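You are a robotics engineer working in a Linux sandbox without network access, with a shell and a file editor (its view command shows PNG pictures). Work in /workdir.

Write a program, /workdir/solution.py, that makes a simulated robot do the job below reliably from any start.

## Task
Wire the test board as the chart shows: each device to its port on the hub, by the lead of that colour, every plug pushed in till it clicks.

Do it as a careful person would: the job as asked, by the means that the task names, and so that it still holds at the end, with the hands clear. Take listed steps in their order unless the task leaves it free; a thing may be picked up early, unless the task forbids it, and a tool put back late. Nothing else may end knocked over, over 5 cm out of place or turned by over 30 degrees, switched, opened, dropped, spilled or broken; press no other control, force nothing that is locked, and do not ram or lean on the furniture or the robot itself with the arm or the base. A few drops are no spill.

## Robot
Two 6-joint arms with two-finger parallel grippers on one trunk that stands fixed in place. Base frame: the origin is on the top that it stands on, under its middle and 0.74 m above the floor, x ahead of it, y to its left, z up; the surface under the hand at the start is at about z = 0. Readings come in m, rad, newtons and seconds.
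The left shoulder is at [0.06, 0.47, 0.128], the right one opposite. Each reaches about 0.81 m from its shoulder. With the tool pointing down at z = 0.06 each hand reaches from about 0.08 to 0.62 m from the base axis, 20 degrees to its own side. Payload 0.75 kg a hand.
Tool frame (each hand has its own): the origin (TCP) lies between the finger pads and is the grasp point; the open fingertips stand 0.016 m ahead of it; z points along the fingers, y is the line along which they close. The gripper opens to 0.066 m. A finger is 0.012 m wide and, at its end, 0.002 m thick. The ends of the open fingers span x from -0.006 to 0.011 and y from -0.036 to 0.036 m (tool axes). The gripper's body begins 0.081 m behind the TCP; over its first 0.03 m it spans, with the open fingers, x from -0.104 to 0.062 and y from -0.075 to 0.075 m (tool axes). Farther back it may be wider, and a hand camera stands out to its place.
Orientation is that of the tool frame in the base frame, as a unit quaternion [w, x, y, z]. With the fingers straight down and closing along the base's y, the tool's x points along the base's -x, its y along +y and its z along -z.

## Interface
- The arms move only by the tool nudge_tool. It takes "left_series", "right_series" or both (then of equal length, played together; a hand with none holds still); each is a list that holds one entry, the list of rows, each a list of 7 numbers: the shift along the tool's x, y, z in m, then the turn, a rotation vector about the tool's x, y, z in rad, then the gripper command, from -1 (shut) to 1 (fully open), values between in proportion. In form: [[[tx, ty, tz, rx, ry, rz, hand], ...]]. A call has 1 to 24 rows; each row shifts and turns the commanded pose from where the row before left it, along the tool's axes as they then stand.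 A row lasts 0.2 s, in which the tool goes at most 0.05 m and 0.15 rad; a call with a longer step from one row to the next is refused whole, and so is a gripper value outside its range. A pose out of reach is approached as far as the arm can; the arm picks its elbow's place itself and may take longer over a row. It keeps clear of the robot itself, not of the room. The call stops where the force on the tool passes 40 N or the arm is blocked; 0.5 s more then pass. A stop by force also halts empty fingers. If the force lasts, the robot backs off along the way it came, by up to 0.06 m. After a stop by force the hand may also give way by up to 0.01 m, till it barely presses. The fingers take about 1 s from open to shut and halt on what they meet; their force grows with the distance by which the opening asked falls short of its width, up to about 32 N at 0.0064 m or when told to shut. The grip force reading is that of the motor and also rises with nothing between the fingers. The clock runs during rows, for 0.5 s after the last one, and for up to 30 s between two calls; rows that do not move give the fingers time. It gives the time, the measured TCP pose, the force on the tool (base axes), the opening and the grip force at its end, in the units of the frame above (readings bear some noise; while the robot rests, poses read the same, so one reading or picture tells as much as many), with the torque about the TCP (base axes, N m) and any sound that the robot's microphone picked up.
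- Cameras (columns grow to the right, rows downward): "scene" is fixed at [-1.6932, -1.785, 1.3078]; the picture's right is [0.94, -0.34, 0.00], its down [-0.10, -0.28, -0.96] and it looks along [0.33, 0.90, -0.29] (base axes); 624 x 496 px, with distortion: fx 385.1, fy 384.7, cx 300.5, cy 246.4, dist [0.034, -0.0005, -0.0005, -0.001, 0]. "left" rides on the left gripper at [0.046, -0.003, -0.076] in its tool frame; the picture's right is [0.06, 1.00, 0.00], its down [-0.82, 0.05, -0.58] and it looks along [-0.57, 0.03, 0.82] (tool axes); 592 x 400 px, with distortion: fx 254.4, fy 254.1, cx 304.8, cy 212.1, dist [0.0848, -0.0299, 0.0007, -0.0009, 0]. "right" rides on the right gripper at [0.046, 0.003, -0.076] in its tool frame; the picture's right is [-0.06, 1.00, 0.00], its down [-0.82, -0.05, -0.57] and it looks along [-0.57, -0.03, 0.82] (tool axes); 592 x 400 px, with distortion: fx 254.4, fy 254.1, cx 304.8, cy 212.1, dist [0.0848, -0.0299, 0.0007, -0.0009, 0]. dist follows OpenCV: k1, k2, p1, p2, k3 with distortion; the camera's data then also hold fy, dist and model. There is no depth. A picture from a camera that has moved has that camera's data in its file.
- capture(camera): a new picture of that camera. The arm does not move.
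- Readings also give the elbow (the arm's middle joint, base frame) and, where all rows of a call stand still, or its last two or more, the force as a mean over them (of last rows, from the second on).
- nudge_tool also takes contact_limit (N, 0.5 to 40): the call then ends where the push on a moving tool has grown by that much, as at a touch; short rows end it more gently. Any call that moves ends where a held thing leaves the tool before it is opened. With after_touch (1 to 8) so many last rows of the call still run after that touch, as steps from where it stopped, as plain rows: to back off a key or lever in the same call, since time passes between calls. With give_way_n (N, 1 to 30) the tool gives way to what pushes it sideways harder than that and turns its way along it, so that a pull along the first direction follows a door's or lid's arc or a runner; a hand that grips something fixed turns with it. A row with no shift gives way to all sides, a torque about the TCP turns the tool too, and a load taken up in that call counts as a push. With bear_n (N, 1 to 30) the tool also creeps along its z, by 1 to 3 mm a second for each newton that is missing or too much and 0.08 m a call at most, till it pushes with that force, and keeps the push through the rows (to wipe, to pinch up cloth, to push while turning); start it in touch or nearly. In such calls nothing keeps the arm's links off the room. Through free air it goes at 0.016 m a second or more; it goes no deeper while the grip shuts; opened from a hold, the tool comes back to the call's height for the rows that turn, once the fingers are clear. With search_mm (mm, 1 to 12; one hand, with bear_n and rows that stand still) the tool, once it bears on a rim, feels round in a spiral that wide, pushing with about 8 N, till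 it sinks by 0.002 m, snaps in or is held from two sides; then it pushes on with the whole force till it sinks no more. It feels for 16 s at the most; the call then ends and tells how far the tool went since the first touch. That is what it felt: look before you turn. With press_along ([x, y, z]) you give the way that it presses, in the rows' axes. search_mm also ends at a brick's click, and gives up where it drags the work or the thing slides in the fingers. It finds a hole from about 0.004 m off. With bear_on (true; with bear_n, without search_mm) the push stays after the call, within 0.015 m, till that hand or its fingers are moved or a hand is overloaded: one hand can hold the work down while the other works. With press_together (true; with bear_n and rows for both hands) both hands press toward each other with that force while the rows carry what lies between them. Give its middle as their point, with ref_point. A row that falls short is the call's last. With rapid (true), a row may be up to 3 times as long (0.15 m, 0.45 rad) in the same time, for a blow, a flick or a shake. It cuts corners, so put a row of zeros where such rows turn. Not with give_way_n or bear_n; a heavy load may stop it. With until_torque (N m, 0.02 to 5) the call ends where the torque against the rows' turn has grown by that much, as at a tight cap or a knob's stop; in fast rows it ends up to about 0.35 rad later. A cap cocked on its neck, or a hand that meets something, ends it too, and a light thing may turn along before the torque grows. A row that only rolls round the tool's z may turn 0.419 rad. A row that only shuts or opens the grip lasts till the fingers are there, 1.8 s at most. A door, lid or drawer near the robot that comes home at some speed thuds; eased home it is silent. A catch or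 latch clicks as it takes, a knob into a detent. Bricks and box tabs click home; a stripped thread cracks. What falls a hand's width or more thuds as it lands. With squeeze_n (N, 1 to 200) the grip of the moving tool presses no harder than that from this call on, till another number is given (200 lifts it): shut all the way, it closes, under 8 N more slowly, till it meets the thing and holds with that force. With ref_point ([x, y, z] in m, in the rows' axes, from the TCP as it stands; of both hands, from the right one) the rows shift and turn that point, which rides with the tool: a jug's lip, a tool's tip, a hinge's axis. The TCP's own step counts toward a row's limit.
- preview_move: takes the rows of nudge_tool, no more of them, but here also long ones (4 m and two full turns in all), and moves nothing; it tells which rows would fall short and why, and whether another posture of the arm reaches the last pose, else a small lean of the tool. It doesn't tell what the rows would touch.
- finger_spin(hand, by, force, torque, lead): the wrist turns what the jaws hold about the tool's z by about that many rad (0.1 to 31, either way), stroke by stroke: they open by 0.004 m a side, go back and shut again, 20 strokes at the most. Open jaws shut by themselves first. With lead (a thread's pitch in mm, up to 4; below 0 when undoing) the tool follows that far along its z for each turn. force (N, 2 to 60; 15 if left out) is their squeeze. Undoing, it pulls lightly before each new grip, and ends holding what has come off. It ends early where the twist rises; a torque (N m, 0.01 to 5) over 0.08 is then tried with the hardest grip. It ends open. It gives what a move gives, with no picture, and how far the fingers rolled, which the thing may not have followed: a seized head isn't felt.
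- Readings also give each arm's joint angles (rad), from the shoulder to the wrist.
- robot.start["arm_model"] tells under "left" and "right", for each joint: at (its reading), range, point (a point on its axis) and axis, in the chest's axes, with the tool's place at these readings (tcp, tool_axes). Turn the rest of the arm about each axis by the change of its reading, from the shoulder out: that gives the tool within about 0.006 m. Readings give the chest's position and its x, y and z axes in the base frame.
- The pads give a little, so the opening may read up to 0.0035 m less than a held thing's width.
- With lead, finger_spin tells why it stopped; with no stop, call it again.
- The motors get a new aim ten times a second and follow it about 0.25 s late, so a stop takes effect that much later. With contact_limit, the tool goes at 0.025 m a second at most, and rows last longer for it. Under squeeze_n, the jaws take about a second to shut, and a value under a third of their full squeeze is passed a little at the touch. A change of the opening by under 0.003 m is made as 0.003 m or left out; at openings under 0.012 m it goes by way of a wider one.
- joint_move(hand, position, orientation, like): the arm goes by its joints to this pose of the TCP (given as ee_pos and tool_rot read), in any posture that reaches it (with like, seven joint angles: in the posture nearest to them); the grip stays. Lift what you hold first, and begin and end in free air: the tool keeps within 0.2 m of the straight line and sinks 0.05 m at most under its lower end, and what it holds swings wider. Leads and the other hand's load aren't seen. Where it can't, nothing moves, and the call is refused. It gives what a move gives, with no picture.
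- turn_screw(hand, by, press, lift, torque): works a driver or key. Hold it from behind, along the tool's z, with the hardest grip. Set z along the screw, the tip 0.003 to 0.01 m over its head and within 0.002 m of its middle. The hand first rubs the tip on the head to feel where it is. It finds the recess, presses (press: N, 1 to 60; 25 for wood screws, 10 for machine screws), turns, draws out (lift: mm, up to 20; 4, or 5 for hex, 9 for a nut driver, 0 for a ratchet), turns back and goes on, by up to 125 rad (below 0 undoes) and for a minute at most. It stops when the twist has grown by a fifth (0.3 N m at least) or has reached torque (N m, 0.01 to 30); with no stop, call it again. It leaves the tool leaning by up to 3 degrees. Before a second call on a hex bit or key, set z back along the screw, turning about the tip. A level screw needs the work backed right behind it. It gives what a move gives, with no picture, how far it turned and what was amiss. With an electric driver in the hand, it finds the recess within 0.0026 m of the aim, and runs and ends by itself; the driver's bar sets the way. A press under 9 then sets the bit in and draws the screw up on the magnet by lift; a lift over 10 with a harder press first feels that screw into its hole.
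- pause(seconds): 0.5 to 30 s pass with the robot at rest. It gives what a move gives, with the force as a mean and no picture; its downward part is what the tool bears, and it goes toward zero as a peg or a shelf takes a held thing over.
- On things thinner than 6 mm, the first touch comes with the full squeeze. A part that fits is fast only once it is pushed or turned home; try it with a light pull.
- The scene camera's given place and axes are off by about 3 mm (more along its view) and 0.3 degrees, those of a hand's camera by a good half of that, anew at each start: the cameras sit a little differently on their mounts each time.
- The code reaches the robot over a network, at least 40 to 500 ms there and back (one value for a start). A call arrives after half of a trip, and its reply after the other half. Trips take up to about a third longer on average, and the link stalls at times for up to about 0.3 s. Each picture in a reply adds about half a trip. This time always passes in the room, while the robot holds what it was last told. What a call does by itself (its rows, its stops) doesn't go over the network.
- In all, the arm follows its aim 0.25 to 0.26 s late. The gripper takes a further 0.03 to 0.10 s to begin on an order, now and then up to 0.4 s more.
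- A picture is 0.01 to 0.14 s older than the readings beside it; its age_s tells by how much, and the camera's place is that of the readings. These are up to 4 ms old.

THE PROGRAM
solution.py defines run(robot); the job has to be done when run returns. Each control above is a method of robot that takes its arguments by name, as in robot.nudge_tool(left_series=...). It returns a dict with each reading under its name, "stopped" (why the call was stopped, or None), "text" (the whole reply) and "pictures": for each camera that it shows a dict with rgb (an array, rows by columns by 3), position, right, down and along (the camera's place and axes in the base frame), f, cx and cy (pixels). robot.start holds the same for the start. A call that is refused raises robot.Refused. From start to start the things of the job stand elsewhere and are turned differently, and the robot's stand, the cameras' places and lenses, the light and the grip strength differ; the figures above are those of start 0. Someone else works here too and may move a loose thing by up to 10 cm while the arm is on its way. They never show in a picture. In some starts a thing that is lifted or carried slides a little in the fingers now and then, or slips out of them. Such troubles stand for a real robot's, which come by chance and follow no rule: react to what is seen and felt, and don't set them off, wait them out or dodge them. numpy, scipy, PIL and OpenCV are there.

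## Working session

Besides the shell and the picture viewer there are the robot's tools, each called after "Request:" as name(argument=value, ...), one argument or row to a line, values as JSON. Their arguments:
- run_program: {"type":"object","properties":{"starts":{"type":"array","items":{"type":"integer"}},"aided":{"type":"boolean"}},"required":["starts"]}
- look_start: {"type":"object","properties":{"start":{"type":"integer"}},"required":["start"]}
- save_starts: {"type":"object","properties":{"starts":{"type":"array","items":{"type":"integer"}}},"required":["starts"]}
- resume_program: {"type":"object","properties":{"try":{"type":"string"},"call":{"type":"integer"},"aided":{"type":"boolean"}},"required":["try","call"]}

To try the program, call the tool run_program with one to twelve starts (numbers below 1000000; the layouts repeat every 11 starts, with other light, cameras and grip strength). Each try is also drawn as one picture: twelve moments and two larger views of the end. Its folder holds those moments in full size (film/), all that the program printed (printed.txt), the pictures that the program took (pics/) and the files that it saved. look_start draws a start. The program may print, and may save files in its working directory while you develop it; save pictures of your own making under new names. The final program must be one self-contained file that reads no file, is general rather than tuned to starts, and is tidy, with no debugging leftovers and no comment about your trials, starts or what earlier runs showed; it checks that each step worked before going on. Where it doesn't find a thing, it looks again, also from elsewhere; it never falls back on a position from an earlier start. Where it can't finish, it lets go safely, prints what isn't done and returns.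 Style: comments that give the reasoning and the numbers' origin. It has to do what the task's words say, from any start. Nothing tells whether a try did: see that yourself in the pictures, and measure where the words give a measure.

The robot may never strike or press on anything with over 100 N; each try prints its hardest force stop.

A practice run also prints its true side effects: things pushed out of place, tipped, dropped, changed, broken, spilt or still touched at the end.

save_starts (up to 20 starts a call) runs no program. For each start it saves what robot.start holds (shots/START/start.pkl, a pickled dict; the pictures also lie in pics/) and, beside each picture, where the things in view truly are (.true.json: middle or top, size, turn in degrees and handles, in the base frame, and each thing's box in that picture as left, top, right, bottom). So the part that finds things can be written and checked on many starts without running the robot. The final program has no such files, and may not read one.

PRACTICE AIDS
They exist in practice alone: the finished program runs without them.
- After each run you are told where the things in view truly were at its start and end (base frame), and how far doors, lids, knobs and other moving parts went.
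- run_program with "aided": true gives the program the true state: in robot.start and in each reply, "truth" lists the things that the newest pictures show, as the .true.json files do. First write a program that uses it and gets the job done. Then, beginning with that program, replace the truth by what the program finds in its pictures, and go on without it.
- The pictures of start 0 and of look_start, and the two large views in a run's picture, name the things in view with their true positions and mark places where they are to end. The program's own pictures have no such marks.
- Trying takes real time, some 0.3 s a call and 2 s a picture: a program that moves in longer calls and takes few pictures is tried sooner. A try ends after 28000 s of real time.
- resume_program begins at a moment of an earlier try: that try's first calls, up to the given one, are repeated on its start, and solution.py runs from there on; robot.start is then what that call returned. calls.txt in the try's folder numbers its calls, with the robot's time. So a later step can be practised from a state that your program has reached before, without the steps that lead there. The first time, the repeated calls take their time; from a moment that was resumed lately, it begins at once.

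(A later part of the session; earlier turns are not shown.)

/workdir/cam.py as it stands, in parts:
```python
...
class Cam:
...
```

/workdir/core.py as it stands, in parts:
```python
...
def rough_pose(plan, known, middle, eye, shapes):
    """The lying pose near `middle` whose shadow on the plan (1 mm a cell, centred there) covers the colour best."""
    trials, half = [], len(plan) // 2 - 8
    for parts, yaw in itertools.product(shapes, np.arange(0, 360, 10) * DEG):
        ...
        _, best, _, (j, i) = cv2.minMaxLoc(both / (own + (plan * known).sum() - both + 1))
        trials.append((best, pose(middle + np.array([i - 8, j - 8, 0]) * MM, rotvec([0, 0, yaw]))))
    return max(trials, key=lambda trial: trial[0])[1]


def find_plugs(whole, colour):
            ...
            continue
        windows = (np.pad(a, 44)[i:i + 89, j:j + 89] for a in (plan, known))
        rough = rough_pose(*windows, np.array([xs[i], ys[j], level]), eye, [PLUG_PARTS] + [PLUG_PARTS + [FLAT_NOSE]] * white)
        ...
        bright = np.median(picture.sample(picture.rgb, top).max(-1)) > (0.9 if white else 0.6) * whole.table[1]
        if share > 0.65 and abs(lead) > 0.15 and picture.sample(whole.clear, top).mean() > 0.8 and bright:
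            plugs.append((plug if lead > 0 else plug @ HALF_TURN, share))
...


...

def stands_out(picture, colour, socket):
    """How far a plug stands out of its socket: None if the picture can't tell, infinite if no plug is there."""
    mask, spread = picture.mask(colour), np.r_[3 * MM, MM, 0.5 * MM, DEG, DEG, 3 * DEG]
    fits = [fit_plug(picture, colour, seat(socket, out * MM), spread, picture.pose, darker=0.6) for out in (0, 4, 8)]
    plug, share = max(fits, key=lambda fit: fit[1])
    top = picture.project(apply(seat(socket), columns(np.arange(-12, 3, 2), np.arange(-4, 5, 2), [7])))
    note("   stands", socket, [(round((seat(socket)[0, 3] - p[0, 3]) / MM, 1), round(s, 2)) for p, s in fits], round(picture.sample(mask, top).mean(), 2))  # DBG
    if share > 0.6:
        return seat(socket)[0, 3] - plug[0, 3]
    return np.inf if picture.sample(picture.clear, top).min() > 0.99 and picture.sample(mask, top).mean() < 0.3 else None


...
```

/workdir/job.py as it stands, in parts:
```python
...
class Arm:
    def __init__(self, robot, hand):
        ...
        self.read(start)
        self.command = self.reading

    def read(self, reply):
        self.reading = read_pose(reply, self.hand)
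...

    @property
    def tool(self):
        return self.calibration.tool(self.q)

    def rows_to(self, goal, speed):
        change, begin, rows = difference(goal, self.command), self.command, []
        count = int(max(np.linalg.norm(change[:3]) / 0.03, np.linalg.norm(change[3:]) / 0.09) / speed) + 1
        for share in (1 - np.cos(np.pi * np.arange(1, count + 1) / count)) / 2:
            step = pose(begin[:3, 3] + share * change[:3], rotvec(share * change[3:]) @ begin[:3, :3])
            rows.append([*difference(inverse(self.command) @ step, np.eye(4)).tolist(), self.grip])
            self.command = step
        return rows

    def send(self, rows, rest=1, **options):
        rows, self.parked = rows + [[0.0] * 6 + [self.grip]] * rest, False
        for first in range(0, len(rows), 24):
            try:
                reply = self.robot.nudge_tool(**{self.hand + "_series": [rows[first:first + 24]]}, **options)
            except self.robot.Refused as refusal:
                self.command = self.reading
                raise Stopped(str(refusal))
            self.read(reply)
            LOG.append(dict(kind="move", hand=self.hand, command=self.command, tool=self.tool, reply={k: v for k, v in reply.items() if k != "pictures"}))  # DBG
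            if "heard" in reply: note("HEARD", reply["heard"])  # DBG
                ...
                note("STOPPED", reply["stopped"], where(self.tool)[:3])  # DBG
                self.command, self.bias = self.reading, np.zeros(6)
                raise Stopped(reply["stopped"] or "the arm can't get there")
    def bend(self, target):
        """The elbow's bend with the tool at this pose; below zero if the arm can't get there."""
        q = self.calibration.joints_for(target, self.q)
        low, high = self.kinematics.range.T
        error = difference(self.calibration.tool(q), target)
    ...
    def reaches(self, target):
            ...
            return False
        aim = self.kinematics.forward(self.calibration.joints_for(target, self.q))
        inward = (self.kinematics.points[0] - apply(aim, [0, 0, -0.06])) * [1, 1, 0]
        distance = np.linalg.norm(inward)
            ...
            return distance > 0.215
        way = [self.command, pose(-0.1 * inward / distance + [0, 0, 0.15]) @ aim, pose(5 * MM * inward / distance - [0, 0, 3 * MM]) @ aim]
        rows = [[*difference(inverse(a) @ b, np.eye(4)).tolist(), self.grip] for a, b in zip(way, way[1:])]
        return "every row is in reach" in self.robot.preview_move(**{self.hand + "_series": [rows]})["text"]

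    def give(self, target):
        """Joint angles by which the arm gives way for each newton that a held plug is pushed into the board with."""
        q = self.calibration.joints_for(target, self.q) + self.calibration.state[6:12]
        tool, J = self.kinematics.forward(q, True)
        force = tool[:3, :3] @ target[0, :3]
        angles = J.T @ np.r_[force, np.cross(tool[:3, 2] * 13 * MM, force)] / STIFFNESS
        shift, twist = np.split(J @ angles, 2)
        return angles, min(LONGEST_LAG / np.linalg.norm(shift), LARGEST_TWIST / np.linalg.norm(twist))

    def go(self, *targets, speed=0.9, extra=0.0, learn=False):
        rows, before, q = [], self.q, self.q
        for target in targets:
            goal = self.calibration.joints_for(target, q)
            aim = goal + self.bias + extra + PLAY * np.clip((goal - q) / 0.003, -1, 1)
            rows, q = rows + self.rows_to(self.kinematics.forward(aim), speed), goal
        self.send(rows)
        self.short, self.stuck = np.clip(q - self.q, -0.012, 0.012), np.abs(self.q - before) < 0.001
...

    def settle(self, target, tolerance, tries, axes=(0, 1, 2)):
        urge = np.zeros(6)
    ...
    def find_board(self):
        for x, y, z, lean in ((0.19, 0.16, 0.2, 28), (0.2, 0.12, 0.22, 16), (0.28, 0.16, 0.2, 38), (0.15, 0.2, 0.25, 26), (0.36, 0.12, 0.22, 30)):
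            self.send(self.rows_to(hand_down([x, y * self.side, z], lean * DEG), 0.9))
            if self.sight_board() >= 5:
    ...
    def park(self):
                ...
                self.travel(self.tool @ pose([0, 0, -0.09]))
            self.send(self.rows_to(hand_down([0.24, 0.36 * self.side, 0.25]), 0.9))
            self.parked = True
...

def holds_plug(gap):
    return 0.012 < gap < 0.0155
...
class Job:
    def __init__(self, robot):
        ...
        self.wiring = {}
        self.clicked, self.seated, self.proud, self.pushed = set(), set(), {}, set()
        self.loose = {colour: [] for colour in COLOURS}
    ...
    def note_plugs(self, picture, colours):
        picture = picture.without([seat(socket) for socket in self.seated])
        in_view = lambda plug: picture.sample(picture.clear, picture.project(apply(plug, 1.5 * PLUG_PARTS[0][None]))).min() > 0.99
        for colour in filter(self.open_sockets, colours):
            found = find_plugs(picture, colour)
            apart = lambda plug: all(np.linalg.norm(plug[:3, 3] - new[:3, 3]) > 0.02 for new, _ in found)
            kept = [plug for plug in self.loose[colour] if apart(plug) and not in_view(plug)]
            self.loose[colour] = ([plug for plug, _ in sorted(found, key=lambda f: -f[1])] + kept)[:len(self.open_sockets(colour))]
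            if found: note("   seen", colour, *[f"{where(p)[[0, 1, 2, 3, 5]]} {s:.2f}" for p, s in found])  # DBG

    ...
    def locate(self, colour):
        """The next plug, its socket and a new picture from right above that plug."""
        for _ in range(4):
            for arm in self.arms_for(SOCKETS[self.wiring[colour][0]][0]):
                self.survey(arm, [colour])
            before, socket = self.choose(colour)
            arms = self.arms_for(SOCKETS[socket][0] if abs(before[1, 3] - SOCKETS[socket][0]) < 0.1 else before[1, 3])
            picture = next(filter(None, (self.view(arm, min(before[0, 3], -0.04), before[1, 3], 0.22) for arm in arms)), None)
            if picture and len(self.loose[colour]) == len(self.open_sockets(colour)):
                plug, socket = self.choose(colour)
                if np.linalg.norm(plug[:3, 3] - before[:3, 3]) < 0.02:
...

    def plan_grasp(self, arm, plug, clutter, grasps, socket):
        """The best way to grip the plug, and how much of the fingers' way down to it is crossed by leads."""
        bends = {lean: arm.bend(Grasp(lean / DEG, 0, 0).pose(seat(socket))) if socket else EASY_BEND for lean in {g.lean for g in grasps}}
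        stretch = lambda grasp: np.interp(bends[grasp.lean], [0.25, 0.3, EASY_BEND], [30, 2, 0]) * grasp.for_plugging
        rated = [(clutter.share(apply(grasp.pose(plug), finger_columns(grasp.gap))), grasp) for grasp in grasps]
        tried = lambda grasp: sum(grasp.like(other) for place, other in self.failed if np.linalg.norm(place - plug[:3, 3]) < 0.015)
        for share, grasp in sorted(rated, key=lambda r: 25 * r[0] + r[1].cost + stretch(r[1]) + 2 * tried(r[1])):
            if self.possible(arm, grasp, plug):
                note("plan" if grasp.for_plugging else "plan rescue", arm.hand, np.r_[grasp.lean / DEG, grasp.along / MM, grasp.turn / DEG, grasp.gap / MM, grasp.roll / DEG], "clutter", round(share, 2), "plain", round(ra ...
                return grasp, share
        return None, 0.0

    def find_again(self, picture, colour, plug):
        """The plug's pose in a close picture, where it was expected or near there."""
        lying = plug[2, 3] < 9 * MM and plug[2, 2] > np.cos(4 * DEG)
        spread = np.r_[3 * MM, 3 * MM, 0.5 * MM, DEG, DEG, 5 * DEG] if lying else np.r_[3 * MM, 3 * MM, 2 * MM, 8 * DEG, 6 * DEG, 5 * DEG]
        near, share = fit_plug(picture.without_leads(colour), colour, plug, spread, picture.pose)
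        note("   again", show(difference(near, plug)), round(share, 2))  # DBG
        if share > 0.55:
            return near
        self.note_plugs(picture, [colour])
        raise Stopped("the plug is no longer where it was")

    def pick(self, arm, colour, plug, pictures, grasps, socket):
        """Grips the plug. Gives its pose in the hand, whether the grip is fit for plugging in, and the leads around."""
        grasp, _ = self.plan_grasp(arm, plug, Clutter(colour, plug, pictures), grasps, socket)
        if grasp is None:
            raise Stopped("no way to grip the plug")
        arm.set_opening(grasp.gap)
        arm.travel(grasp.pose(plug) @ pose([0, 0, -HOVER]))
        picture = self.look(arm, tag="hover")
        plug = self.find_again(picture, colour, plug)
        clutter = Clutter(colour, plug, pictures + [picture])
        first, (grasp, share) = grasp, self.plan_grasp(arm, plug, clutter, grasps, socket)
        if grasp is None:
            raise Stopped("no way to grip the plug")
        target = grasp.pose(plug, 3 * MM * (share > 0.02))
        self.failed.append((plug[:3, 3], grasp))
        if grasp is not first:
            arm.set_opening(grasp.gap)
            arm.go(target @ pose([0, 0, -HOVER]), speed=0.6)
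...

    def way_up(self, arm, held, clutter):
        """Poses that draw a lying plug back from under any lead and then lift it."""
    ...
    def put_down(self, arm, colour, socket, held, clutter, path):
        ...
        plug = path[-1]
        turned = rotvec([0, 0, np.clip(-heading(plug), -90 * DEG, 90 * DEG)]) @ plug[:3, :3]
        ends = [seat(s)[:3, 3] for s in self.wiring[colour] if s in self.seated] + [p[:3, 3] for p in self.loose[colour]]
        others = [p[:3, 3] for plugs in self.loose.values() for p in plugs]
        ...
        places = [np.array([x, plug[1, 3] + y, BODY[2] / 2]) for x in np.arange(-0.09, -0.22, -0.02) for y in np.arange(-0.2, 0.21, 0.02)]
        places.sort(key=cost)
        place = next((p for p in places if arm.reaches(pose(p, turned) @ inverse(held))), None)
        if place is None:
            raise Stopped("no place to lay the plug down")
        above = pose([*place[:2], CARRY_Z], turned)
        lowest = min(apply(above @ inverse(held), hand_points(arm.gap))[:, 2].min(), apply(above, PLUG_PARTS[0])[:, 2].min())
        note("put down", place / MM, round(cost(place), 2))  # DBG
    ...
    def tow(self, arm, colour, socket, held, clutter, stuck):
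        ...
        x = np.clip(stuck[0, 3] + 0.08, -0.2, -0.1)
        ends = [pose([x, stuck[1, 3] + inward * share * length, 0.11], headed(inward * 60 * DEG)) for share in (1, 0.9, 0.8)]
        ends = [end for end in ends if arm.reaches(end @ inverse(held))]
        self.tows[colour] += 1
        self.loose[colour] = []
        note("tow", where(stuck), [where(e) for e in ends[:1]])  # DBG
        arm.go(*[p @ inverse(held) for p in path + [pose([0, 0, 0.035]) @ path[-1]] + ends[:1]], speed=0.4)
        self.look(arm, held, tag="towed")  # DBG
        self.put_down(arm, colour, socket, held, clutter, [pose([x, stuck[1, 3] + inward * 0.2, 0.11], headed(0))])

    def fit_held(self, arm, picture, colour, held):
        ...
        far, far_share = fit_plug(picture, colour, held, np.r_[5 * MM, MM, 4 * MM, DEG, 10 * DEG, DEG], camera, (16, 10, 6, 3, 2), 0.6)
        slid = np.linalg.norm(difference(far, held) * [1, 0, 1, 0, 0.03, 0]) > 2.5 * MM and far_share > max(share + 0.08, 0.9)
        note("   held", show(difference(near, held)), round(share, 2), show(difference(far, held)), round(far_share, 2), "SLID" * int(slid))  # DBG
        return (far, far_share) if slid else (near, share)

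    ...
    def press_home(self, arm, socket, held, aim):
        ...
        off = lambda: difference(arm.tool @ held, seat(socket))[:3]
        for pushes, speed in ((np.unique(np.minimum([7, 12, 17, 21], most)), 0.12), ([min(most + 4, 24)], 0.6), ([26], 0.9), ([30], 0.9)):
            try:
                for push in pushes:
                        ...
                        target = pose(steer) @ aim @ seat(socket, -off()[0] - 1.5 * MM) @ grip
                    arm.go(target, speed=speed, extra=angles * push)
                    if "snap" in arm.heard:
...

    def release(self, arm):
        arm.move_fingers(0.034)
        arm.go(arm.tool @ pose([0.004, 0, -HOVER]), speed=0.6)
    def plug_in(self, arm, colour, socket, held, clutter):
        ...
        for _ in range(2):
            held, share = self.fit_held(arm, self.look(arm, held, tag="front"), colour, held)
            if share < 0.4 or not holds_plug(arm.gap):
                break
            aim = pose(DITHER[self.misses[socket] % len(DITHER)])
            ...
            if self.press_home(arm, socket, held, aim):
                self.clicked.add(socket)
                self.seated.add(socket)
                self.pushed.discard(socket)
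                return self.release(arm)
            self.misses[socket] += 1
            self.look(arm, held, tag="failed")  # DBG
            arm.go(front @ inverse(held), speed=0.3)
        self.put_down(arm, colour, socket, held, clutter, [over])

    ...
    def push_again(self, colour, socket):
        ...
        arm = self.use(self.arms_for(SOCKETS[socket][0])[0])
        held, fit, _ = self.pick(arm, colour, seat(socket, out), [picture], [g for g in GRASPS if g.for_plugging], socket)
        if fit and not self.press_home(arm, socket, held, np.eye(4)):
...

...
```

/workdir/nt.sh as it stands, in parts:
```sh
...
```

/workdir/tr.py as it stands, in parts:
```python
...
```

```bash
cd /workdir && cat e3.py; python tr.py 021_start12 white "[22]"; python vw.py 021_start12 "[22,25,27,40]" "(150,100,450,400,2,2)"; ./nt.sh 021_start12 69 81 'again|settled|held|push |eased|pushed|stands|HEARD|chart|look|wider' 150
```

```text
from e1 import *
R=Run(sys.argv[1]); ims=[]
for i in eval(sys.argv[2]):
    p=R.pic(i); im=gam(p.rgb.astype(np.uint8))
    im[p.mask('white')*p.clear>0]=(255,0,255)
    im[np.max([p.mask(c) for c in HUES],0)*p.clear>0]=(0,255,255)
    ims.append(im[::-1,::-1])
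sheet(ims,2,'v/a.png')
23 view [([142, -183, 7], -97.0, 90, [15, 14, 46]), ([127, -201, 7], -79.0, 90, [15, 14, 46])]
69 plan left [12. -1. 0. 28. 0.] clutter 0.0 plain 0.0 bend 1.58
69 grip 0.0138 [1.2 0.1 12.8 0.1 -167.7 1. ]
69 back 15 [0.11, 0.0, 0.0, 0.0, 0.01]
71 seen red [-165.8 341.5 6.3 -1.2 23.6] 0.99 [-140.3 285.1 6.5 -0.8 24. ] 1.00
72 seen red [-165.8 341.9 6.3 0.5 25.5] 1.00 [-140.1 285.2 6.3 -0.7 23.9] 1.00
72 ===== red POWER [-140.1 285.2 6.3 -0.7 -0.7 23.9] 07:27:30
72 plan left [12. -1. 0. 28. 0.] clutter 0.0 plain 0.0 bend 1.86
73 plan left [12. -1. 0. 28. 0.] clutter 0.0 plain 0.0 bend 1.86
73 grip 0.0138 [1.5 0.1 13.9 -0.2 -168.3 -1.2]
73 back 0 [0.0, 0.0, 0.0, 0.0, 0.0]
73 tow [-165.8 341.9 6.3 0.5 -0. 25.5] [array([-100. , -58.1, 110. , -0.2, -0.1, -60. ])]
74 put down [-190. 121.9 7. ] 0.37
77 seen red [-186.4 121.8 6.4 -0.3 -4.5] 1.00 [-162.6 219.4 6.5 -0.7 12.5] 1.00
78 seen red [-186.5 122.1 6.4 0.1 -3.6] 1.00 [-162.9 219.7 6.5 0. 14.4] 1.00
78 ===== red POWER [-186.5 122.1 6.4 0.1 -0.6 -3.6] 07:30:16
78 plan left [12. -1. 0. 28. 0.] clutter 0.0 plain 0.0 bend 1.86
79 plan left [12. -1. 0. 28. 0.] clutter 0.0 plain 0.0 bend 1.86
79 grip 0.0138 [1.8 -1.2 12.6 0.6 -168.2 0.3]
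79 back 15 [0.03, 0.0, 0.0, 0.0, 0.0]
81 seen red [-152.8 228.1 6.3 -0.9 68.6] 0.98
81 ===== red battery [-152.8 228.1 6.3 -0.9 -1.1 68.6] 07:31:21
81 plan left [4. 2. 0. 21. 0.] clutter 0.0 plain 0.12 bend 2.4
```

View /workdir/v/a.png

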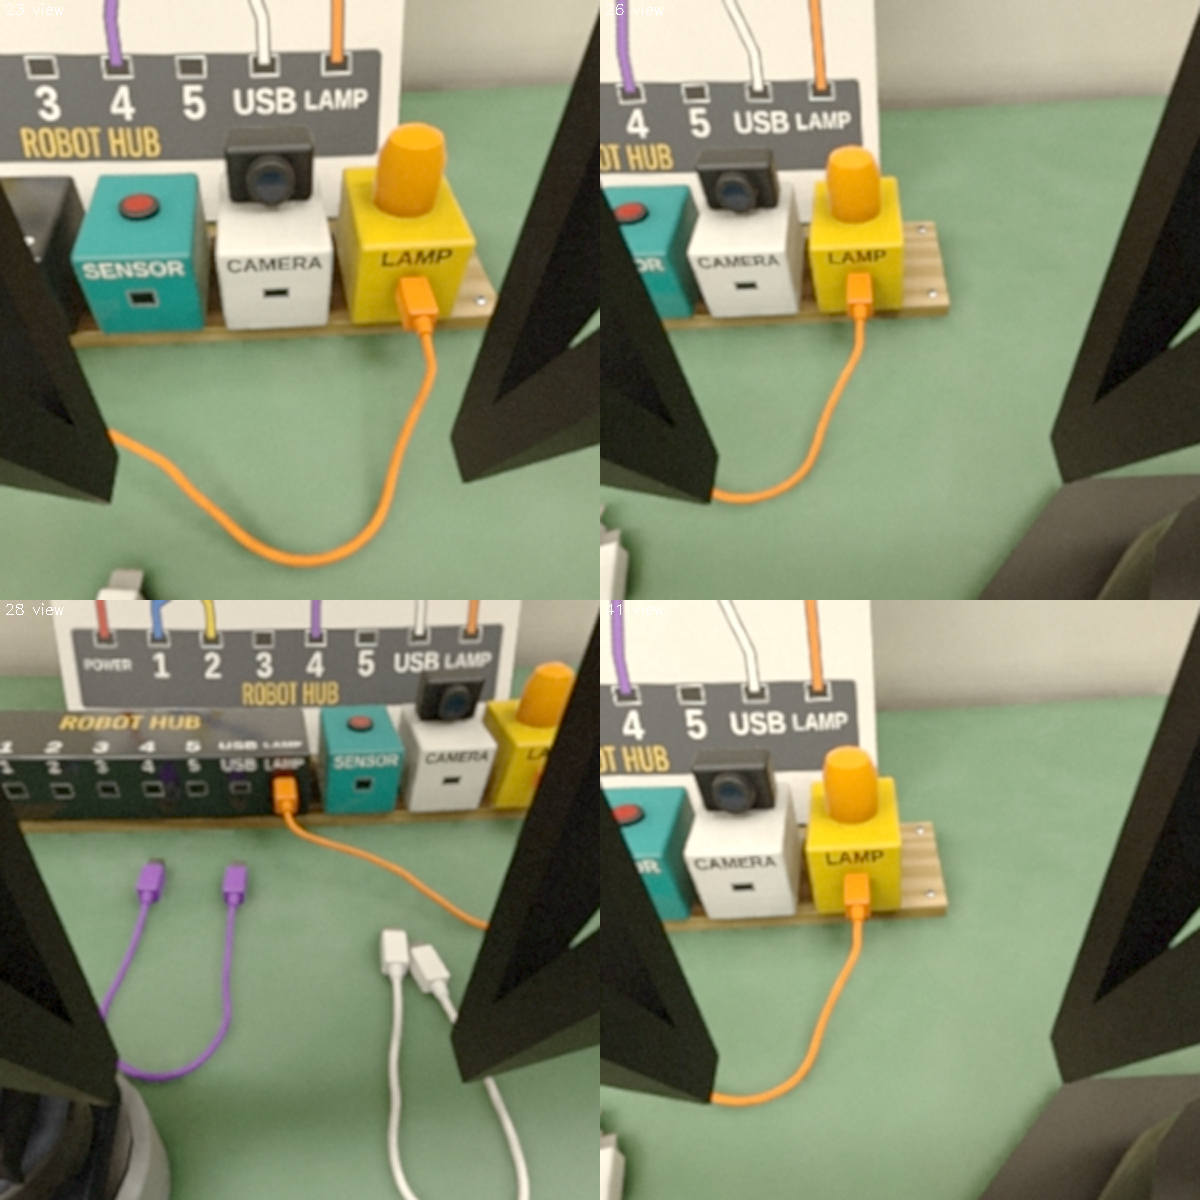

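```bash
cd /workdir && python - <<'E'
s=open('core.py').read()
def rep(a,b,n=1):
    global s
    assert s.count(a)>=1,a
    s=s.replace(a,b)
rep("trials, half = [], len(plan) // 2 - 8","trials, half = [], len(plan) // 2 - 14")
rep("np.array([i - 8, j - 8, 0])","np.array([i - 14, j - 14, 0])")
rep("windows = (np.pad(a, 44)[i:i + 89, j:j + 89] for a in (plan, known))","windows = (np.pad(a, 50)[i:i + 101, j:j + 101] for a in (plan, known))")
rep("if share > 0.65 and abs(lead)","if share > (0.65 if area < 800 else 0.55) and abs(lead)")
rep('''def stands_out(''','''def absent(picture, colour, plug):
    """Whether the picture shows this plug's place, and no plug of that colour there."""
    top = picture.project(apply(plug, columns(np.arange(-12, 3, 2), np.arange(-4, 5, 2), [7])))
    return picture.sample(picture.clear, top).min() > 0.99 and picture.sample(picture.mask(colour), top).mean() < 0.3


def stands_out(''')
rep('''    mask, spread = picture.mask(colour), np.r_[3 * MM, MM, 0.5 * MM, DEG, DEG, 3 * DEG]''','''    spread = np.r_[3 * MM, MM, 0.5 * MM, DEG, DEG, 3 * DEG]''')
rep('''    top = picture.project(apply(seat(socket), columns(np.arange(-12, 3, 2), np.arange(-4, 5, 2), [7])))
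''','')
rep(''', round(picture.sample(mask, top).mean(), 2))  # DBG''',''')  # DBG''')
rep("    return np.inf if picture.sample(picture.clear, top).min() > 0.99 and picture.sample(mask, top).mean() < 0.3 else None","    return np.inf if absent(picture, colour, seat(socket)) else None")
open('core.py','w').write(s)

s=open('job.py').read()
rep("        self.command = self.reading\n\n    def read(","        self.aim = self.q\n\n    def read(")
rep('''    def rows_to(self, goal, speed):
        change, begin, rows = difference(goal, self.command), self.command, []
        count = int(max(np.linalg.norm(change[:3]) / 0.03, np.linalg.norm(change[3:]) / 0.09) / speed) + 1
        for share in (1 - np.cos(np.pi * np.arange(1, count + 1) / count)) / 2:
            step = pose(begin[:3, 3] + share * change[:3], rotvec(share * change[3:]) @ begin[:3, :3])
            rows.append([*difference(inverse(self.command) @ step, np.eye(4)).tolist(), self.grip])
            self.command = step
        return rows
''','''    @property
    def shut(self):
        return self.grip < -0.9

    def unwound(self, q):
        """An empty hand may take the long way round to keep its wrist in range; with a plug that would twist the lead."""
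        return q if self.shut else np.r_[q[:5], (q[5] + np.pi) % (2 * np.pi) - np.pi]

    def joints_for(self, target, q):
        return self.unwound(self.calibration.joints_for(target, q))

    def rows_through(self, poses):
        return [[*difference(inverse(a) @ b, np.eye(4)).tolist(), self.grip] for a, b in zip(poses, poses[1:])]

    def rows_to(self, aim, speed):
        if abs(aim[5] - self.aim[5]) > 2.5:
            return self.rows_to((aim + self.aim) / 2, speed) + self.rows_to(aim, speed)
        begin, self.aim = self.kinematics.forward(self.aim), aim
        change = difference(self.kinematics.forward(aim), begin)
        count = int(max(np.linalg.norm(change[:3]) / 0.03, np.linalg.norm(change[3:]) / 0.09) / speed) + 1
        shares = (1 - np.cos(np.pi * np.arange(count + 1) / count)) / 2
        return self.rows_through([pose(begin[:3, 3] + s * change[:3], rotvec(s * change[3:]) @ begin[:3, :3]) for s in shares])
''')
rep('''    def send(self, rows, rest=1, **options):''','''    def send(self, rows, rest=1, **options):''')
rep("                self.command = self.reading\n                raise Stopped(str(refusal))","                self.aim = self.q\n                raise Stopped(str(refusal))")
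rep("command=self.command, tool","command=self.kinematics.forward(self.aim), tool")
rep("self.command, self.bias = self.reading, np.zeros(6)","self.aim, self.bias = self.q, np.zeros(6)")
rep('''        q = self.calibration.joints_for(target, self.q)
        low, high''','''        q = self.joints_for(target, self.q)
        low, high''')
rep('''        aim = self.kinematics.forward(self.calibration.joints_for(target, self.q))
''','''        q = self.joints_for(target, self.q)
        aim = self.kinematics.forward(q)
''')
rep('''        way = [self.command, pose(-0.1 * inward / distance + [0, 0, 0.15]) @ aim, pose(5 * MM * inward / distance - [0, 0, 3 * MM]) @ aim]
        rows = [[*difference(inverse(a) @ b, np.eye(4)).tolist(), self.grip] for a, b in zip(way, way[1:])]
        return "every row is in reach" in self.robot.preview_move(**{self.hand + "_series": [rows]})["text"]
''','''        way = [self.kinematics.forward(self.aim)] + [self.kinematics.forward((self.aim + q) / 2)] * int(abs(q[5] - self.aim[5]) > 2.5)
        way += [pose(-0.1 * inward / distance + [0, 0, 0.15]) @ aim, pose(5 * MM * inward / distance - [0, 0, 3 * MM]) @ aim]
        return "every row is in reach" in self.robot.preview_move(**{self.hand + "_series": [self.rows_through(way)]})["text"]
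''')
rep('''        """Joint angles by which the arm gives way for each newton that a held plug is pushed into the board with."""
        q = self.calibration.joints_for(target, self.q) + self.calibration.state[6:12]
        tool, J = self.kinematics.forward(q, True)
        force = tool[:3, :3] @ target[0, :3]
        angles = J.T @ np.r_[force, np.cross(tool[:3, 2] * 13 * MM, force)] / STIFFNESS
        shift, twist = np.split(J @ angles, 2)
''','''        """Joint angles by which the arm gives way for each newton along the board's axes, and the most newtons to ask for."""
        tool, J = self.kinematics.forward(self.joints_for(target, self.q) + self.calibration.state[6:12], True)
        forces = target[:3, :3] @ tool[:3, :3].T
        angles = np.c_[forces, np.cross(tool[:3, 2] * 13 * MM, forces)] @ J / STIFFNESS
        shift, twist = np.split(J @ angles[0], 2)
''')
rep('''    def go(self, *targets, speed=0.9, extra=0.0, learn=False):''','''    def go(self, *targets, speed=0.9, extra=0.0, learn=False, **options):''')
rep('''            goal = self.calibration.joints_for(target, q)
''','''            goal = self.joints_for(target, q)
''')
rep('''rows + self.rows_to(self.kinematics.forward(aim), speed), goal
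        self.send(rows)''','''rows + self.rows_to(aim, speed), goal
        self.send(rows, **options)''')
rep('''    def settle(self''','''    def go_roughly(self, target):
        """Goes to a pose given in the robot's own frame."""
        self.send(self.rows_to(self.unwound(self.kinematics.solve(target, self.q)), 0.9))

    def settle(self''')
rep("self.send(self.rows_to(hand_down([x, y * self.side, z], lean * DEG), 0.9))","self.go_roughly(hand_down([x, y * self.side, z], lean * DEG))")
rep("self.send(self.rows_to(hand_down([0.24, 0.36 * self.side, 0.25]), 0.9))","self.go_roughly(hand_down([0.24, 0.36 * self.side, 0.25]))")
rep("if arm.grip < -0.9 and","if arm.shut and"); rep("if arm.grip < -0.9:","if arm.shut:")
rep('''        in_view = lambda plug: picture.sample(picture.clear, picture.project(apply(plug, 1.5 * PLUG_PARTS[0][None]))).min() > 0.99
''','')
rep('''            found = find_plugs(picture, colour)
            apart = lambda plug: all(np.linalg.norm(plug[:3, 3] - new[:3, 3]) > 0.02 for new, _ in found)
            kept = [plug for plug in self.loose[colour] if apart(plug) and not in_view(plug)]
''','''            found = find_plugs(picture, colour)
            if len(found) == 1 < len(self.open_sockets(colour)):
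                found += find_plugs(picture.without([found[0][0]]), colour)
            kept = [plug for plug in self.loose[colour] if not absent(picture, colour, plug) and not any(same(plug, new) for new, _ in found)]
''')
rep('''def holds_plug(gap):''','''def same(plug, other):
    """Whether two sightings are of one plug: two plugs can't lie closer than their width."""
    return np.linalg.norm(plug[:3, 3] - other[:3, 3]) < 0.013


def holds_plug(gap):''')
rep('''        for _ in range(4):
            for arm in self.arms_for(SOCKETS[self.wiring[colour][0]][0]):
                self.survey(arm, [colour])
            before, socket''','''        for attempt in range(4):
            for arm in self.arms_for(SOCKETS[self.wiring[colour][0]][0]):
                if attempt == 0 or not self.loose[colour]:
                    self.survey(arm, [colour])
            before, socket''')
rep('''            if picture and len(self.loose[colour]) == len(self.open_sockets(colour)):
''','''            if picture and self.loose[colour]:
''')
a=s.index("    def plan_grasp("); b=s.index("    def way_up(")
s=s[:a]+'''    def plan_grasp(self, arm, plug, clutter, grasps, socket):
        """The best way to grip the plug, how much of the fingers' way is crossed by leads, and whether it serves for plugging in."""
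        bends = {lean: arm.bend(Grasp(lean / DEG, 0, 0).pose(seat(socket))) if socket else EASY_BEND for lean in {g.lean for g in grasps}}
        stretch = lambda grasp: np.interp(bends[grasp.lean], [0.25, 0.3, EASY_BEND], [3.5, 2, 0]) * grasp.for_plugging
        backward = lambda grasp: np.cos(heading(plug) + grasp.turn) < -0.2
        tried = lambda grasp: sum(grasp.like(other) for place, other in self.failed if same(place, plug))
        rated = [(clutter.share(apply(grasp.pose(plug), finger_columns(grasp.gap))), grasp) for grasp in grasps]
        for share, grasp in sorted(rated, key=lambda r: 25 * r[0] + r[1].cost + stretch(r[1]) + 3 * backward(r[1]) + 2 * tried(r[1])):
            if self.possible(arm, grasp, plug):
                if clutter.views: note("plan" if grasp.for_plugging else "plan rescue", arm.hand, np.r_[grasp.lean / DEG, grasp.along / MM, grasp.turn / DEG, grasp.gap / MM, grasp.roll / DEG], "clutter", round(share, 2), "plain", round(rated[[g.cost for g in grasps].index(0)][0], 2), "bend", round(bends[grasp.lean], 2))  # DBG
                return grasp, share, grasp.for_plugging and bends[grasp.lean] > 0.28 and not backward(grasp)
        raise Stopped("no way to grip the plug")

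    def forget(self, colour, plug):
        self.loose[colour] = [other for other in self.loose[colour] if not same(other, plug)]

    def find_again(self, picture, colour, plug):
        """The plug's pose in a close picture, where it was expected or near there."""
        lying = plug[2, 3] < 9 * MM and plug[2, 2] > np.cos(4 * DEG)
        spread = np.r_[3 * MM, 3 * MM, 0.5 * MM, DEG, DEG, 5 * DEG] if lying else np.r_[3 * MM, 3 * MM, 2 * MM, 8 * DEG, 6 * DEG, 5 * DEG]
        near, share = fit_plug(picture.without_leads(colour), colour, plug, spread, picture.pose)
        note("   again", show(difference(near, plug)), round(share, 2))  # DBG
        if share > 0.55:
            return near
        self.forget(colour, plug)
        self.note_plugs(picture, [colour])
        raise Stopped("the plug is no longer where it was")

    def pick(self, arm, colour, plug, pictures, grasps, socket):
        """Grips the plug. Gives its pose in the hand, whether the grip is fit for plugging in, and the leads around."""
        grasp, _, _ = self.plan_grasp(arm, plug, Clutter(colour, plug, []), grasps, socket)
        for _ in range(2):
            arm.set_opening(grasp.gap)
            arm.travel(grasp.pose(plug) @ pose([0, 0, -HOVER]))
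            pictures = pictures + [self.look(arm, tag="hover")]
            plug = self.find_again(pictures[-1], colour, plug)
            clutter = Clutter(colour, plug, pictures)
            hovered, (grasp, share, fit) = grasp, self.plan_grasp(arm, plug, clutter, grasps, socket)
            if grasp.turn == hovered.turn:
                break
        target = grasp.pose(plug, 3 * MM * (share > 0.02))
        self.failed.append((plug, grasp))
        if grasp is not hovered:
            arm.set_opening(grasp.gap)
            arm.go(target @ pose([0, 0, -HOVER]), speed=0.6)
        arm.settle(target @ pose([0, 0, -0.016]), (grasp.gap - BODY[1]) / 3, 3, axes=(0, 1))
        if np.linalg.norm(arm.settle(target, 1.5 * MM, 3)[:3]) > 4 * MM:
            raise Stopped("the fingers did not get down beside the plug")
        arm.move_fingers(0)
        if 0.0155 < arm.gap and fit:
            note("pinched", arm.gap)  # DBG
            arm.move_fingers(grasp.gap)
            arm.settle(grasp.pose(plug, 5 * MM), 1.5 * MM, 3)
            arm.move_fingers(0)
        held = inverse(arm.tool) @ plug
        note("grip", arm.gap, where(held))  # DBG
        self.forget(colour, plug)
        if arm.gap < 1.5 * MM:
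            raise Stopped("the fingers closed on nothing")
        if not (fit and holds_plug(arm.gap)):
            return held, False, clutter
        axis = held[:3, 0] * [1, 0, 1] / np.linalg.norm(held[::2, 0])
        return pose(held[:3, 3] * [1, 0, 1], np.c_[axis, [0, 1, 0], np.cross(axis, [0, 1, 0])]), True, clutter

'''+s[b:]
rep('''        turned = rotvec([0, 0, np.clip(-heading(plug), -90 * DEG, 90 * DEG)]) @ plug[:3, :3]
''','''        turn = np.clip(-heading(plug), -90 * DEG, 90 * DEG)
''')
rep('''        places.sort(key=cost)
        place = next((p for p in places if arm.reaches(pose(p, turned) @ inverse(held))), None)
        if place is None:
            raise Stopped("no place to lay the plug down")
        above = pose([*place[:2], CARRY_Z], turned)
''','''        spots = [(rating + (1 - share) * abs(turn), pose(place, rotvec([0, 0, share * turn]) @ plug[:3, :3]))
                 for place, rating in zip(places, map(cost, places)) for share in (1, 0.6, 0.3, 0)]
        spot = next((spot for _, spot in sorted(spots, key=lambda s: s[0]) if arm.reaches(spot @ inverse(held))), None)
        if spot is None:
            raise Stopped("no place to lay the plug down")
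        place, above = spot[:3, 3], pose([0, 0, CARRY_Z - spot[2, 3]]) @ spot
''')
rep('''        ends = [pose([x, stuck[1, 3] + inward * share * length, 0.11], headed(inward * 60 * DEG)) for share in (1, 0.9, 0.8)]
        ends = [end for end in ends if arm.reaches(end @ inverse(held))]
''','''        ends = [pose([x, stuck[1, 3] + inward * share * length, 0.11], headed(angle))
                for share in (1, 0.9, 0.8) for angle in (inward * 60 * DEG, inward * 30 * DEG, heading(path[-1]))]
        path.append(pose([0, 0, 0.035]) @ path[-1])
        end = next((end for end in ends if arm.reaches(end @ inverse(held))), path[-1])
''')
rep('''[where(e) for e in ends[:1]])  # DBG
        arm.go(*[p @ inverse(held) for p in path + [pose([0, 0, 0.035]) @ path[-1]] + ends[:1]], speed=0.4)
''','''where(end))  # DBG
        arm.go(*[p @ inverse(held) for p in path + [end]], speed=0.4)
''')
rep('''        self.put_down(arm, colour, socket, held, clutter, [pose([x, stuck[1, 3] + inward * 0.2, 0.11], headed(0))])''','''        backs = [pose([x, stuck[1, 3] + inward * 0.2, 0.11], rotation) for rotation in (headed(0), end[:3, :3])]
        self.put_down(arm, colour, socket, held, clutter, [next((back for back in backs if arm.reaches(back @ inverse(held))), end)])''')
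rep('''        slid = np.linalg.norm(difference(far, held) * [1, 0, 1, 0, 0.03, 0]) > 2.5 * MM and far_share > max(share + 0.08, 0.9)
''','''        slid = np.linalg.norm(difference(far, held) * [1, 0, 1, 0, 0.03, 0]) > 4 * MM and far_share > max(share + 0.13, 0.8)
''')
rep('''        return (far, far_share) if slid else (near, share)''','''        if BIAS: near = near @ step_pose(BIAS.pop(0))  # DBG
        return (far, False) if slid else (near, share > 0.4)''')
rep('''        for pushes, speed in ((np.unique(np.minimum([7, 12, 17, 21], most)), 0.12), ([min(most + 4, 24)], 0.6), ([26], 0.9), ([30], 0.9)):
''','''        ramp, hard = np.unique(np.minimum([7, 12, 17, 21], most)), min(most + 4, 24)
        for pushes, lift, speed in ((ramp, 0, 0.12), ([hard], 0, 0.6), ([28], 0, 0.9), ([hard], -8, 0.25), ([hard], 10, 0.25)):
''')
rep("extra=angles * push)","extra=[push, 0, lift] @ angles)")
rep('''    def release(self, arm):
''','''    def leave_in(self, arm, socket):
        self.filled.add(socket)
        self.seated.add(socket)
''')
rep('''            held, share = self.fit_held(arm, self.look(arm, held, tag="front"), colour, held)
            if share < 0.4 or not holds_plug(arm.gap):
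''','''            held, in_place = self.fit_held(arm, self.look(arm, held, tag="front"), colour, held)
            if not (in_place and holds_plug(arm.gap)):
''')
rep('''                self.clicked.add(socket)
                self.seated.add(socket)
                self.pushed.discard(socket)
                return self.release(arm)
''','''                return self.leave_in(arm, socket)
''')
rep('''            arm.go(front @ inverse(held), speed=0.3)
        self.put_down''','''            try:
                arm.go(front @ inverse(held), speed=0.3, contact_limit=30)
            except Stopped:
                return self.leave_in(arm, socket)
        self.put_down''')
rep('''        held, fit, _ = self.pick(arm, colour, seat(socket, out), [picture], [g for g in GRASPS if g.for_plugging], socket)
        if fit and not self.press_home(arm, socket, held, np.eye(4)):
            self.pushed.add(socket)
        self.release(arm)
''','''        held, fit, clutter = self.pick(arm, colour, seat(socket, out), [picture], [g for g in GRASPS if g.for_plugging], socket)
        if fit and not self.press_home(arm, socket, held, np.eye(4)):
            self.pushed ^= {socket}
            if socket not in self.pushed:
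                self.seated.remove(socket)
                return self.plug_in(arm, colour, socket, held, clutter)
        self.leave_in(arm, socket)
''')
s=s.replace("self.clicked","self.filled")
rep("TEST, FAILS, CAP = None, [], 8","TEST, FAILS, CAP, BIAS = None, [], 10, []")
open('job.py','w').write(s)
E
grep -n "self.command\|arm.command\|release" job.py
python - <<'E'
from e1 import *
R=Run('021_start12')
for i in (22,25,27,40):
    p=R.pic(i); f=find_plugs(p,'white')
    if len(f)==1: f+=find_plugs(p.without([f[0][0]]),'white')
    print(i+1,[(where(a)[[0,1,2,3,5]],round(b,2)) for a,b in f])
E
cat ev.py | head -40; (time python ev.py) 2>&1 | tail -25
```

```text
23 [(array([-152.8, -183. ,    6.6,   -0.1,   -7.2]), np.float64(0.8)), (array([-167.8, -201.2,    6.5,   -0.1,   11.6]), np.float64(0.96))]
26 [(array([-153. , -183.4,    6.9,    0.2,   -6.7]), np.float64(0.75))]
28 [(array([-168.3, -200.4,    6.8,    0. ,   12.2]), np.float64(0.73)), (array([-153.2, -183.1,    6.8,   -0.9,   -9.4]), np.float64(0.96))]
41 [(array([-152.9, -183.4,    6.9,    0.1,   -6.5]), np.float64(0.75))]
from ds import *
from collections import defaultdict
from multiprocessing import Pool
cols=sys.argv[1].split(',') if len(sys.argv)>1 else COLOURS
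def work(f):
    D=pickle.load(open(f,'rb')); R=Run(D[0]['run']); out=[]
    for d in D:
        p=R.pic(d['i']).without([seat(s) for s in d['seated']])
        for c in cols:
            T=[]
            for cc,x,y,tl in d['plugs']:
                if cc!=c or x[2]>.0085 or tl<88: continue
                T.append((x,y))
            vis=[p.sample(p.clear,p.project(apply(pose(x,rotvec([0,0,y])),box_corners(-.03,.03,.02,.016)[None]))).min()>.99 and np.linalg.norm(x-p.pose[:3,3])<.36 for x,y in T]
            F=find_plugs(p,c); hit=set()
            for P,s in F:
                m=apply(P,[(NO[c]-10)/2*MM,0,0]); k=[j for j,(x,y) in enumerate(T) if np.linalg.norm((x-m)[:2])<.012]
                if not k:
                    if not any(cc==c and np.linalg.norm((x-m)[:2])<.025 for cc,x,_,_ in d['plugs']): out.append((c,'false',d['run'],d['i'],where(P)[:3],round(s,2)))
                    continue
                hit.add(k[0]); x,y=T[k[0]]; e=P[:3,:3].T@(m-x)/MM
                out.append((c,d['tag'],d['run'],d['i'],np.r_[e,((heading(P)-y)/DEG+90)%180-90,s]))
            out+=[(c,'miss',d['run'],d['i'],T[j][0]/MM) for j in range(len(T)) if vis[j] and j not in hit]
    return out
with Pool(2) as P: O=sum(P.map(work,sorted(glob.glob('ds_*.pkl'))),[])
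np.set_printoptions(precision=2)
for c in cols:
    for tag in('view','hover'):
        E=np.array([o[4] for o in O if o[:2]==(c,tag)])
        if len(E): print(c,tag,len(E),'mean',E.mean(0),'sd',E.std(0),'max',np.abs(E).max(0)[:4])
np.set_printoptions(precision=0)
for o in O:
    if o[1] in('false','miss') or np.abs(o[4][:3]).max()>2.5: print(*o)
red view 84 mean [-0.31 -0.24 -0.32  0.19  0.99] sd [0.48 0.52 0.22 0.74 0.04] max [1.74 1.62 0.88 2.1 ]
red hover 26 mean [-0.19 -0.35 -0.44  0.01  0.99] sd [0.28 0.51 0.19 0.68 0.02] max [0.71 1.34 0.89 1.66]
orange view 53 mean [-0.78 -0.02 -0.37 -0.54  0.95] sd [0.8  0.43 0.15 1.11 0.07] max [3.98 1.64 0.71 5.03]
orange hover 19 mean [-0.39  0.1  -0.4  -0.51  0.98] sd [0.44 0.41 0.26 0.53 0.04] max [1.48 1.42 0.98 1.59]
yellow view 90 mean [-0.09  0.02 -0.3  -0.04  0.95] sd [0.34 0.48 0.19 0.79 0.06] max [0.94 1.19 0.72 2.52]
yellow hover 21 mean [ 0.01  0.15 -0.36 -0.28  0.98] sd [0.34 0.47 0.27 0.39 0.03] max [0.79 1.04 0.87 1.24]
blue view 56 mean [-0.01  0.09 -0.44 -0.    0.96] sd [0.41 0.42 0.19 1.14 0.05] max [1.04 1.09 0.96 3.99]
blue hover 18 mean [ 0.23 -0.16 -0.6  -0.21  0.99] sd [0.45 0.73 0.32 0.52 0.02] max [1.07 1.68 1.37 0.9 ]
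purple view 72 mean [ 0.05  0.22 -0.42 -0.37  0.94] sd [0.22 0.61 0.17 1.39 0.08] max [0.54 1.45 0.79 4.86]
purple hover 16 mean [-0.02 -0.04 -0.39 -0.9   0.96] sd [0.39 0.97 0.31 2.02 0.05] max [0.67 2.34 0.89 6.86]
white view 42 mean [-0.27 -0.01 -0.32 -0.23  0.97] sd [0.5  0.39 0.23 0.61 0.05] max [1.84 1.03 0.89 1.47]
white hover 20 mean [-0.08 -0.22 -0.3   0.31  0.98] sd [0.31 0.82 0.2  1.38 0.04] max [0.69 2.62 0.77 5.71]
white hover 014_start0 20 [-0. -3. -0.  6.  1.]
orange false 014_start3 63 [-226. -253.    7.] 0.93
orange false 014_start3 66 [-227. -253.    7.] 0.78
orange view 014_start3 66 [-4. -0. -0. -0.  1.]
orange view 014_start3 67 [-3.  1. -0. -5.  1.]
orange false 014_start3 68 [-226. -253.    7.] 0.83
orange view 014_start3 68 [-4. -0. -0. -0.  1.]

real	4m39.315s
user	7m18.041s
sys	0m23.579s
```

```bash
cd /workdir && cat > solution.py <<'E'
import sys, io, contextlib; sys.path.insert(0,'/workdir')
import job
from job import *
def T(J):
    job.GRASPS[:]=[g for g in job.GRASPS if g.for_plugging and g.along<-8*MM]+[g for g in job.GRASPS if not g.for_plugging and g.cost>3.5]+[g for g in job.GRASPS if g.cost==0]
    job.GRASPS[-1].for_plugging=False
    job.GRASPS[-1].pose=lambda plug,raised=0: pose([5,5,5])
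    for c,bs in (('blue',[(2.1,-1.8,-3),(-2,1.8,3)]),('purple',[(2.8,-2.4,-4.2),(0,-2,0)]),('orange',[(2,-1.8,-3),(-2,1.8,3)])):
        for b in bs:
            job.BIAS[:]=[np.array([b[0]*MM,0,b[1]*MM,0,b[2]*DEG,0])]
            note('BIAS',b)
            if J.open_sockets(c): J.attempt(J.connect_one,c)
    J.attempt(J.inspect)
    for c,ss in J.wiring.items():
        for s in ss:
            if s in J.proud: J.attempt(J.push_again,c,s)
    raise SystemExit
job.TEST=T
def run(robot):
    with open('notes.txt','w',buffering=1) as f, contextlib.redirect_stdout(f):
        job.run(robot)
    t=open('notes.txt').read().split('\n')
    print(t[-2], {k:sum(k in l for l in t) for k in ('=====','FAILED','STOPPED','rescue','SLID','pop','look front','snap','wider')})
E
```

```text
(no output)
```

Request:
run_program(
  starts=[7,10],
  aided=true,
)

```text
start 7: the program ran to its end; ended at 368 s after 197 calls; force stops 0; side effects: none; picture: runs/022_start7/film.png
truly, at the start (base frame, m): red lead middle [0.114, 0.252, 0.003]; red plug middle [0.194, 0.315, 0.007], turned -70.0 degrees; red plug middle [0.215, 0.257, 0.007], turned -70.0 degrees; yellow lead middle [0.072, 0.154, 0.003]; yellow plug middle [0.164, 0.199, 0.007], turned -81.0 degrees; yellow plug middle [0.174, 0.138, 0.007], turned -81.0 degrees; blue lead middle [0.137, 0.054, 0.003]; blue plug middle [0.236, 0.083, 0.007], turned -91.0 degrees; blue plug middle [0.236, 0.021, 0.007], turned -91.0 degrees; purple lead middle [0.187, -0.055, 0.003]; purple plug middle [0.287, -0.029, 0.007], turned -93.0 degrees; purple plug middle [0.284, -0.091, 0.007], turned -93.0 degrees; white lead middle [0.081, -0.233, 0.003]; white plug middle [0.151, -0.159, 0.007], turned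 -62.0 degrees; white plug middle [0.181, -0.213, 0.007], turned -62.0 degrees; orange lead middle [0.127, -0.245, 0.004]
truly, at the end (base frame, m): red lead middle [0.114, 0.252, 0.003]; red plug middle [0.194, 0.315, 0.007], turned -70.0 degrees; red plug middle [0.215, 0.257, 0.007], turned -70.0 degrees; yellow lead middle [0.074, 0.155, 0.003]; yellow plug middle [0.164, 0.199, 0.007], turned -81.0 degrees; yellow plug middle [0.177, 0.14, 0.007], turned -83.0 degrees; blue lead middle [0.236, 0.134, 0.027]; blue plug middle [0.333, 0.182, 0.04], turned -90.0 degrees; blue plug middle [0.333, 0.085, 0.04], turned -90.0 degrees; purple lead middle [0.244, -0.098, 0.02]; purple plug middle [0.333, -0.017, 0.04], turned -90.0 degrees; purple plug middle [0.333, -0.182, 0.04], turned -90.0 degrees; white lead middle [0.187, -0.248, 0.004]; white plug middle [0.155, -0.159, 0.007], turned -8.0 degrees; white plug middle [0.202, -0.146, 0.008], turned 12.0 degrees; orange lead middle [0.251, -0.221, 0.021]
Not done: CAPPED {'=====': 6, 'FAILED': 0, 'STOPPED': 2, 'rescue': 0, 'SLID': 0, 'pop': 0, 'look front': 6, 'snap': 6, 'wider': 1}

start 10: the program ran to its end; ended at 523 s after 257 calls; force stops 0; side effects: none; picture: runs/022_start10/film.png
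truly, at the start (base frame, m): red lead middle [0.205, 0.238, 0.003]; red plug middle [0.307, 0.247, 0.007], turned -103.0 degrees; red plug middle [0.293, 0.187, 0.007], turned -103.0 degrees; yellow lead middle [0.191, 0.107, 0.003]; yellow plug middle [0.293, 0.124, 0.007], turned -98.0 degrees; yellow plug middle [0.285, 0.063, 0.007], turned -97.0 degrees; blue lead middle [0.17, -0.009, 0.003]; blue plug middle [0.27, 0.018, 0.007], turned -92.0 degrees; blue plug middle [0.267, -0.044, 0.007], turned -92.0 degrees; purple lead middle [0.222, -0.128, 0.003]; purple plug middle [0.317, -0.089, 0.007], turned -86.0 degrees; purple plug middle [0.322, -0.151, 0.007], turned -86.0 degrees; white lead middle [0.259, -0.257, 0.003]; white plug middle [0.357, -0.23, 0.007], turned -93.0 degrees; white plug middle [0.354, -0.292, 0.007], turned -93.0 degrees; orange lead middle [0.266, -0.513, 0.003]
truly, at the end (base frame, m): red lead middle [0.205, 0.238, 0.003]; red plug middle [0.307, 0.247, 0.007], turned -103.0 degrees; yellow lead middle [0.191, 0.107, 0.003]; blue lead middle [0.288, 0.034, 0.021]; blue plug middle [0.383, 0.082, 0.04], turned -90.0 degrees; blue plug middle [0.383, -0.015, 0.04], turned -90.0 degrees; purple lead middle [0.293, -0.199, 0.022]; purple plug middle [0.383, -0.282, 0.04], turned -91.0 degrees; white lead middle [0.259, -0.257, 0.003]; white plug middle [0.357, -0.23, 0.007], turned -93.0 degrees; white plug middle [0.354, -0.292, 0.007], turned -93.0 degrees; orange lead middle [0.299, -0.321, 0.027]; orange plug middle [0.381, -0.219, 0.04], turned -90.0 degrees; orange plug middle [0.381, -0.424, 0.04], turned -90.0 degrees
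Not done: CAPPED {'=====': 6, 'FAILED': 0, 'STOPPED': 2, 'rescue': 0, 'SLID': 0, 'pop': 0, 'look front': 8, 'snap': 6, 'wider': 0}
```

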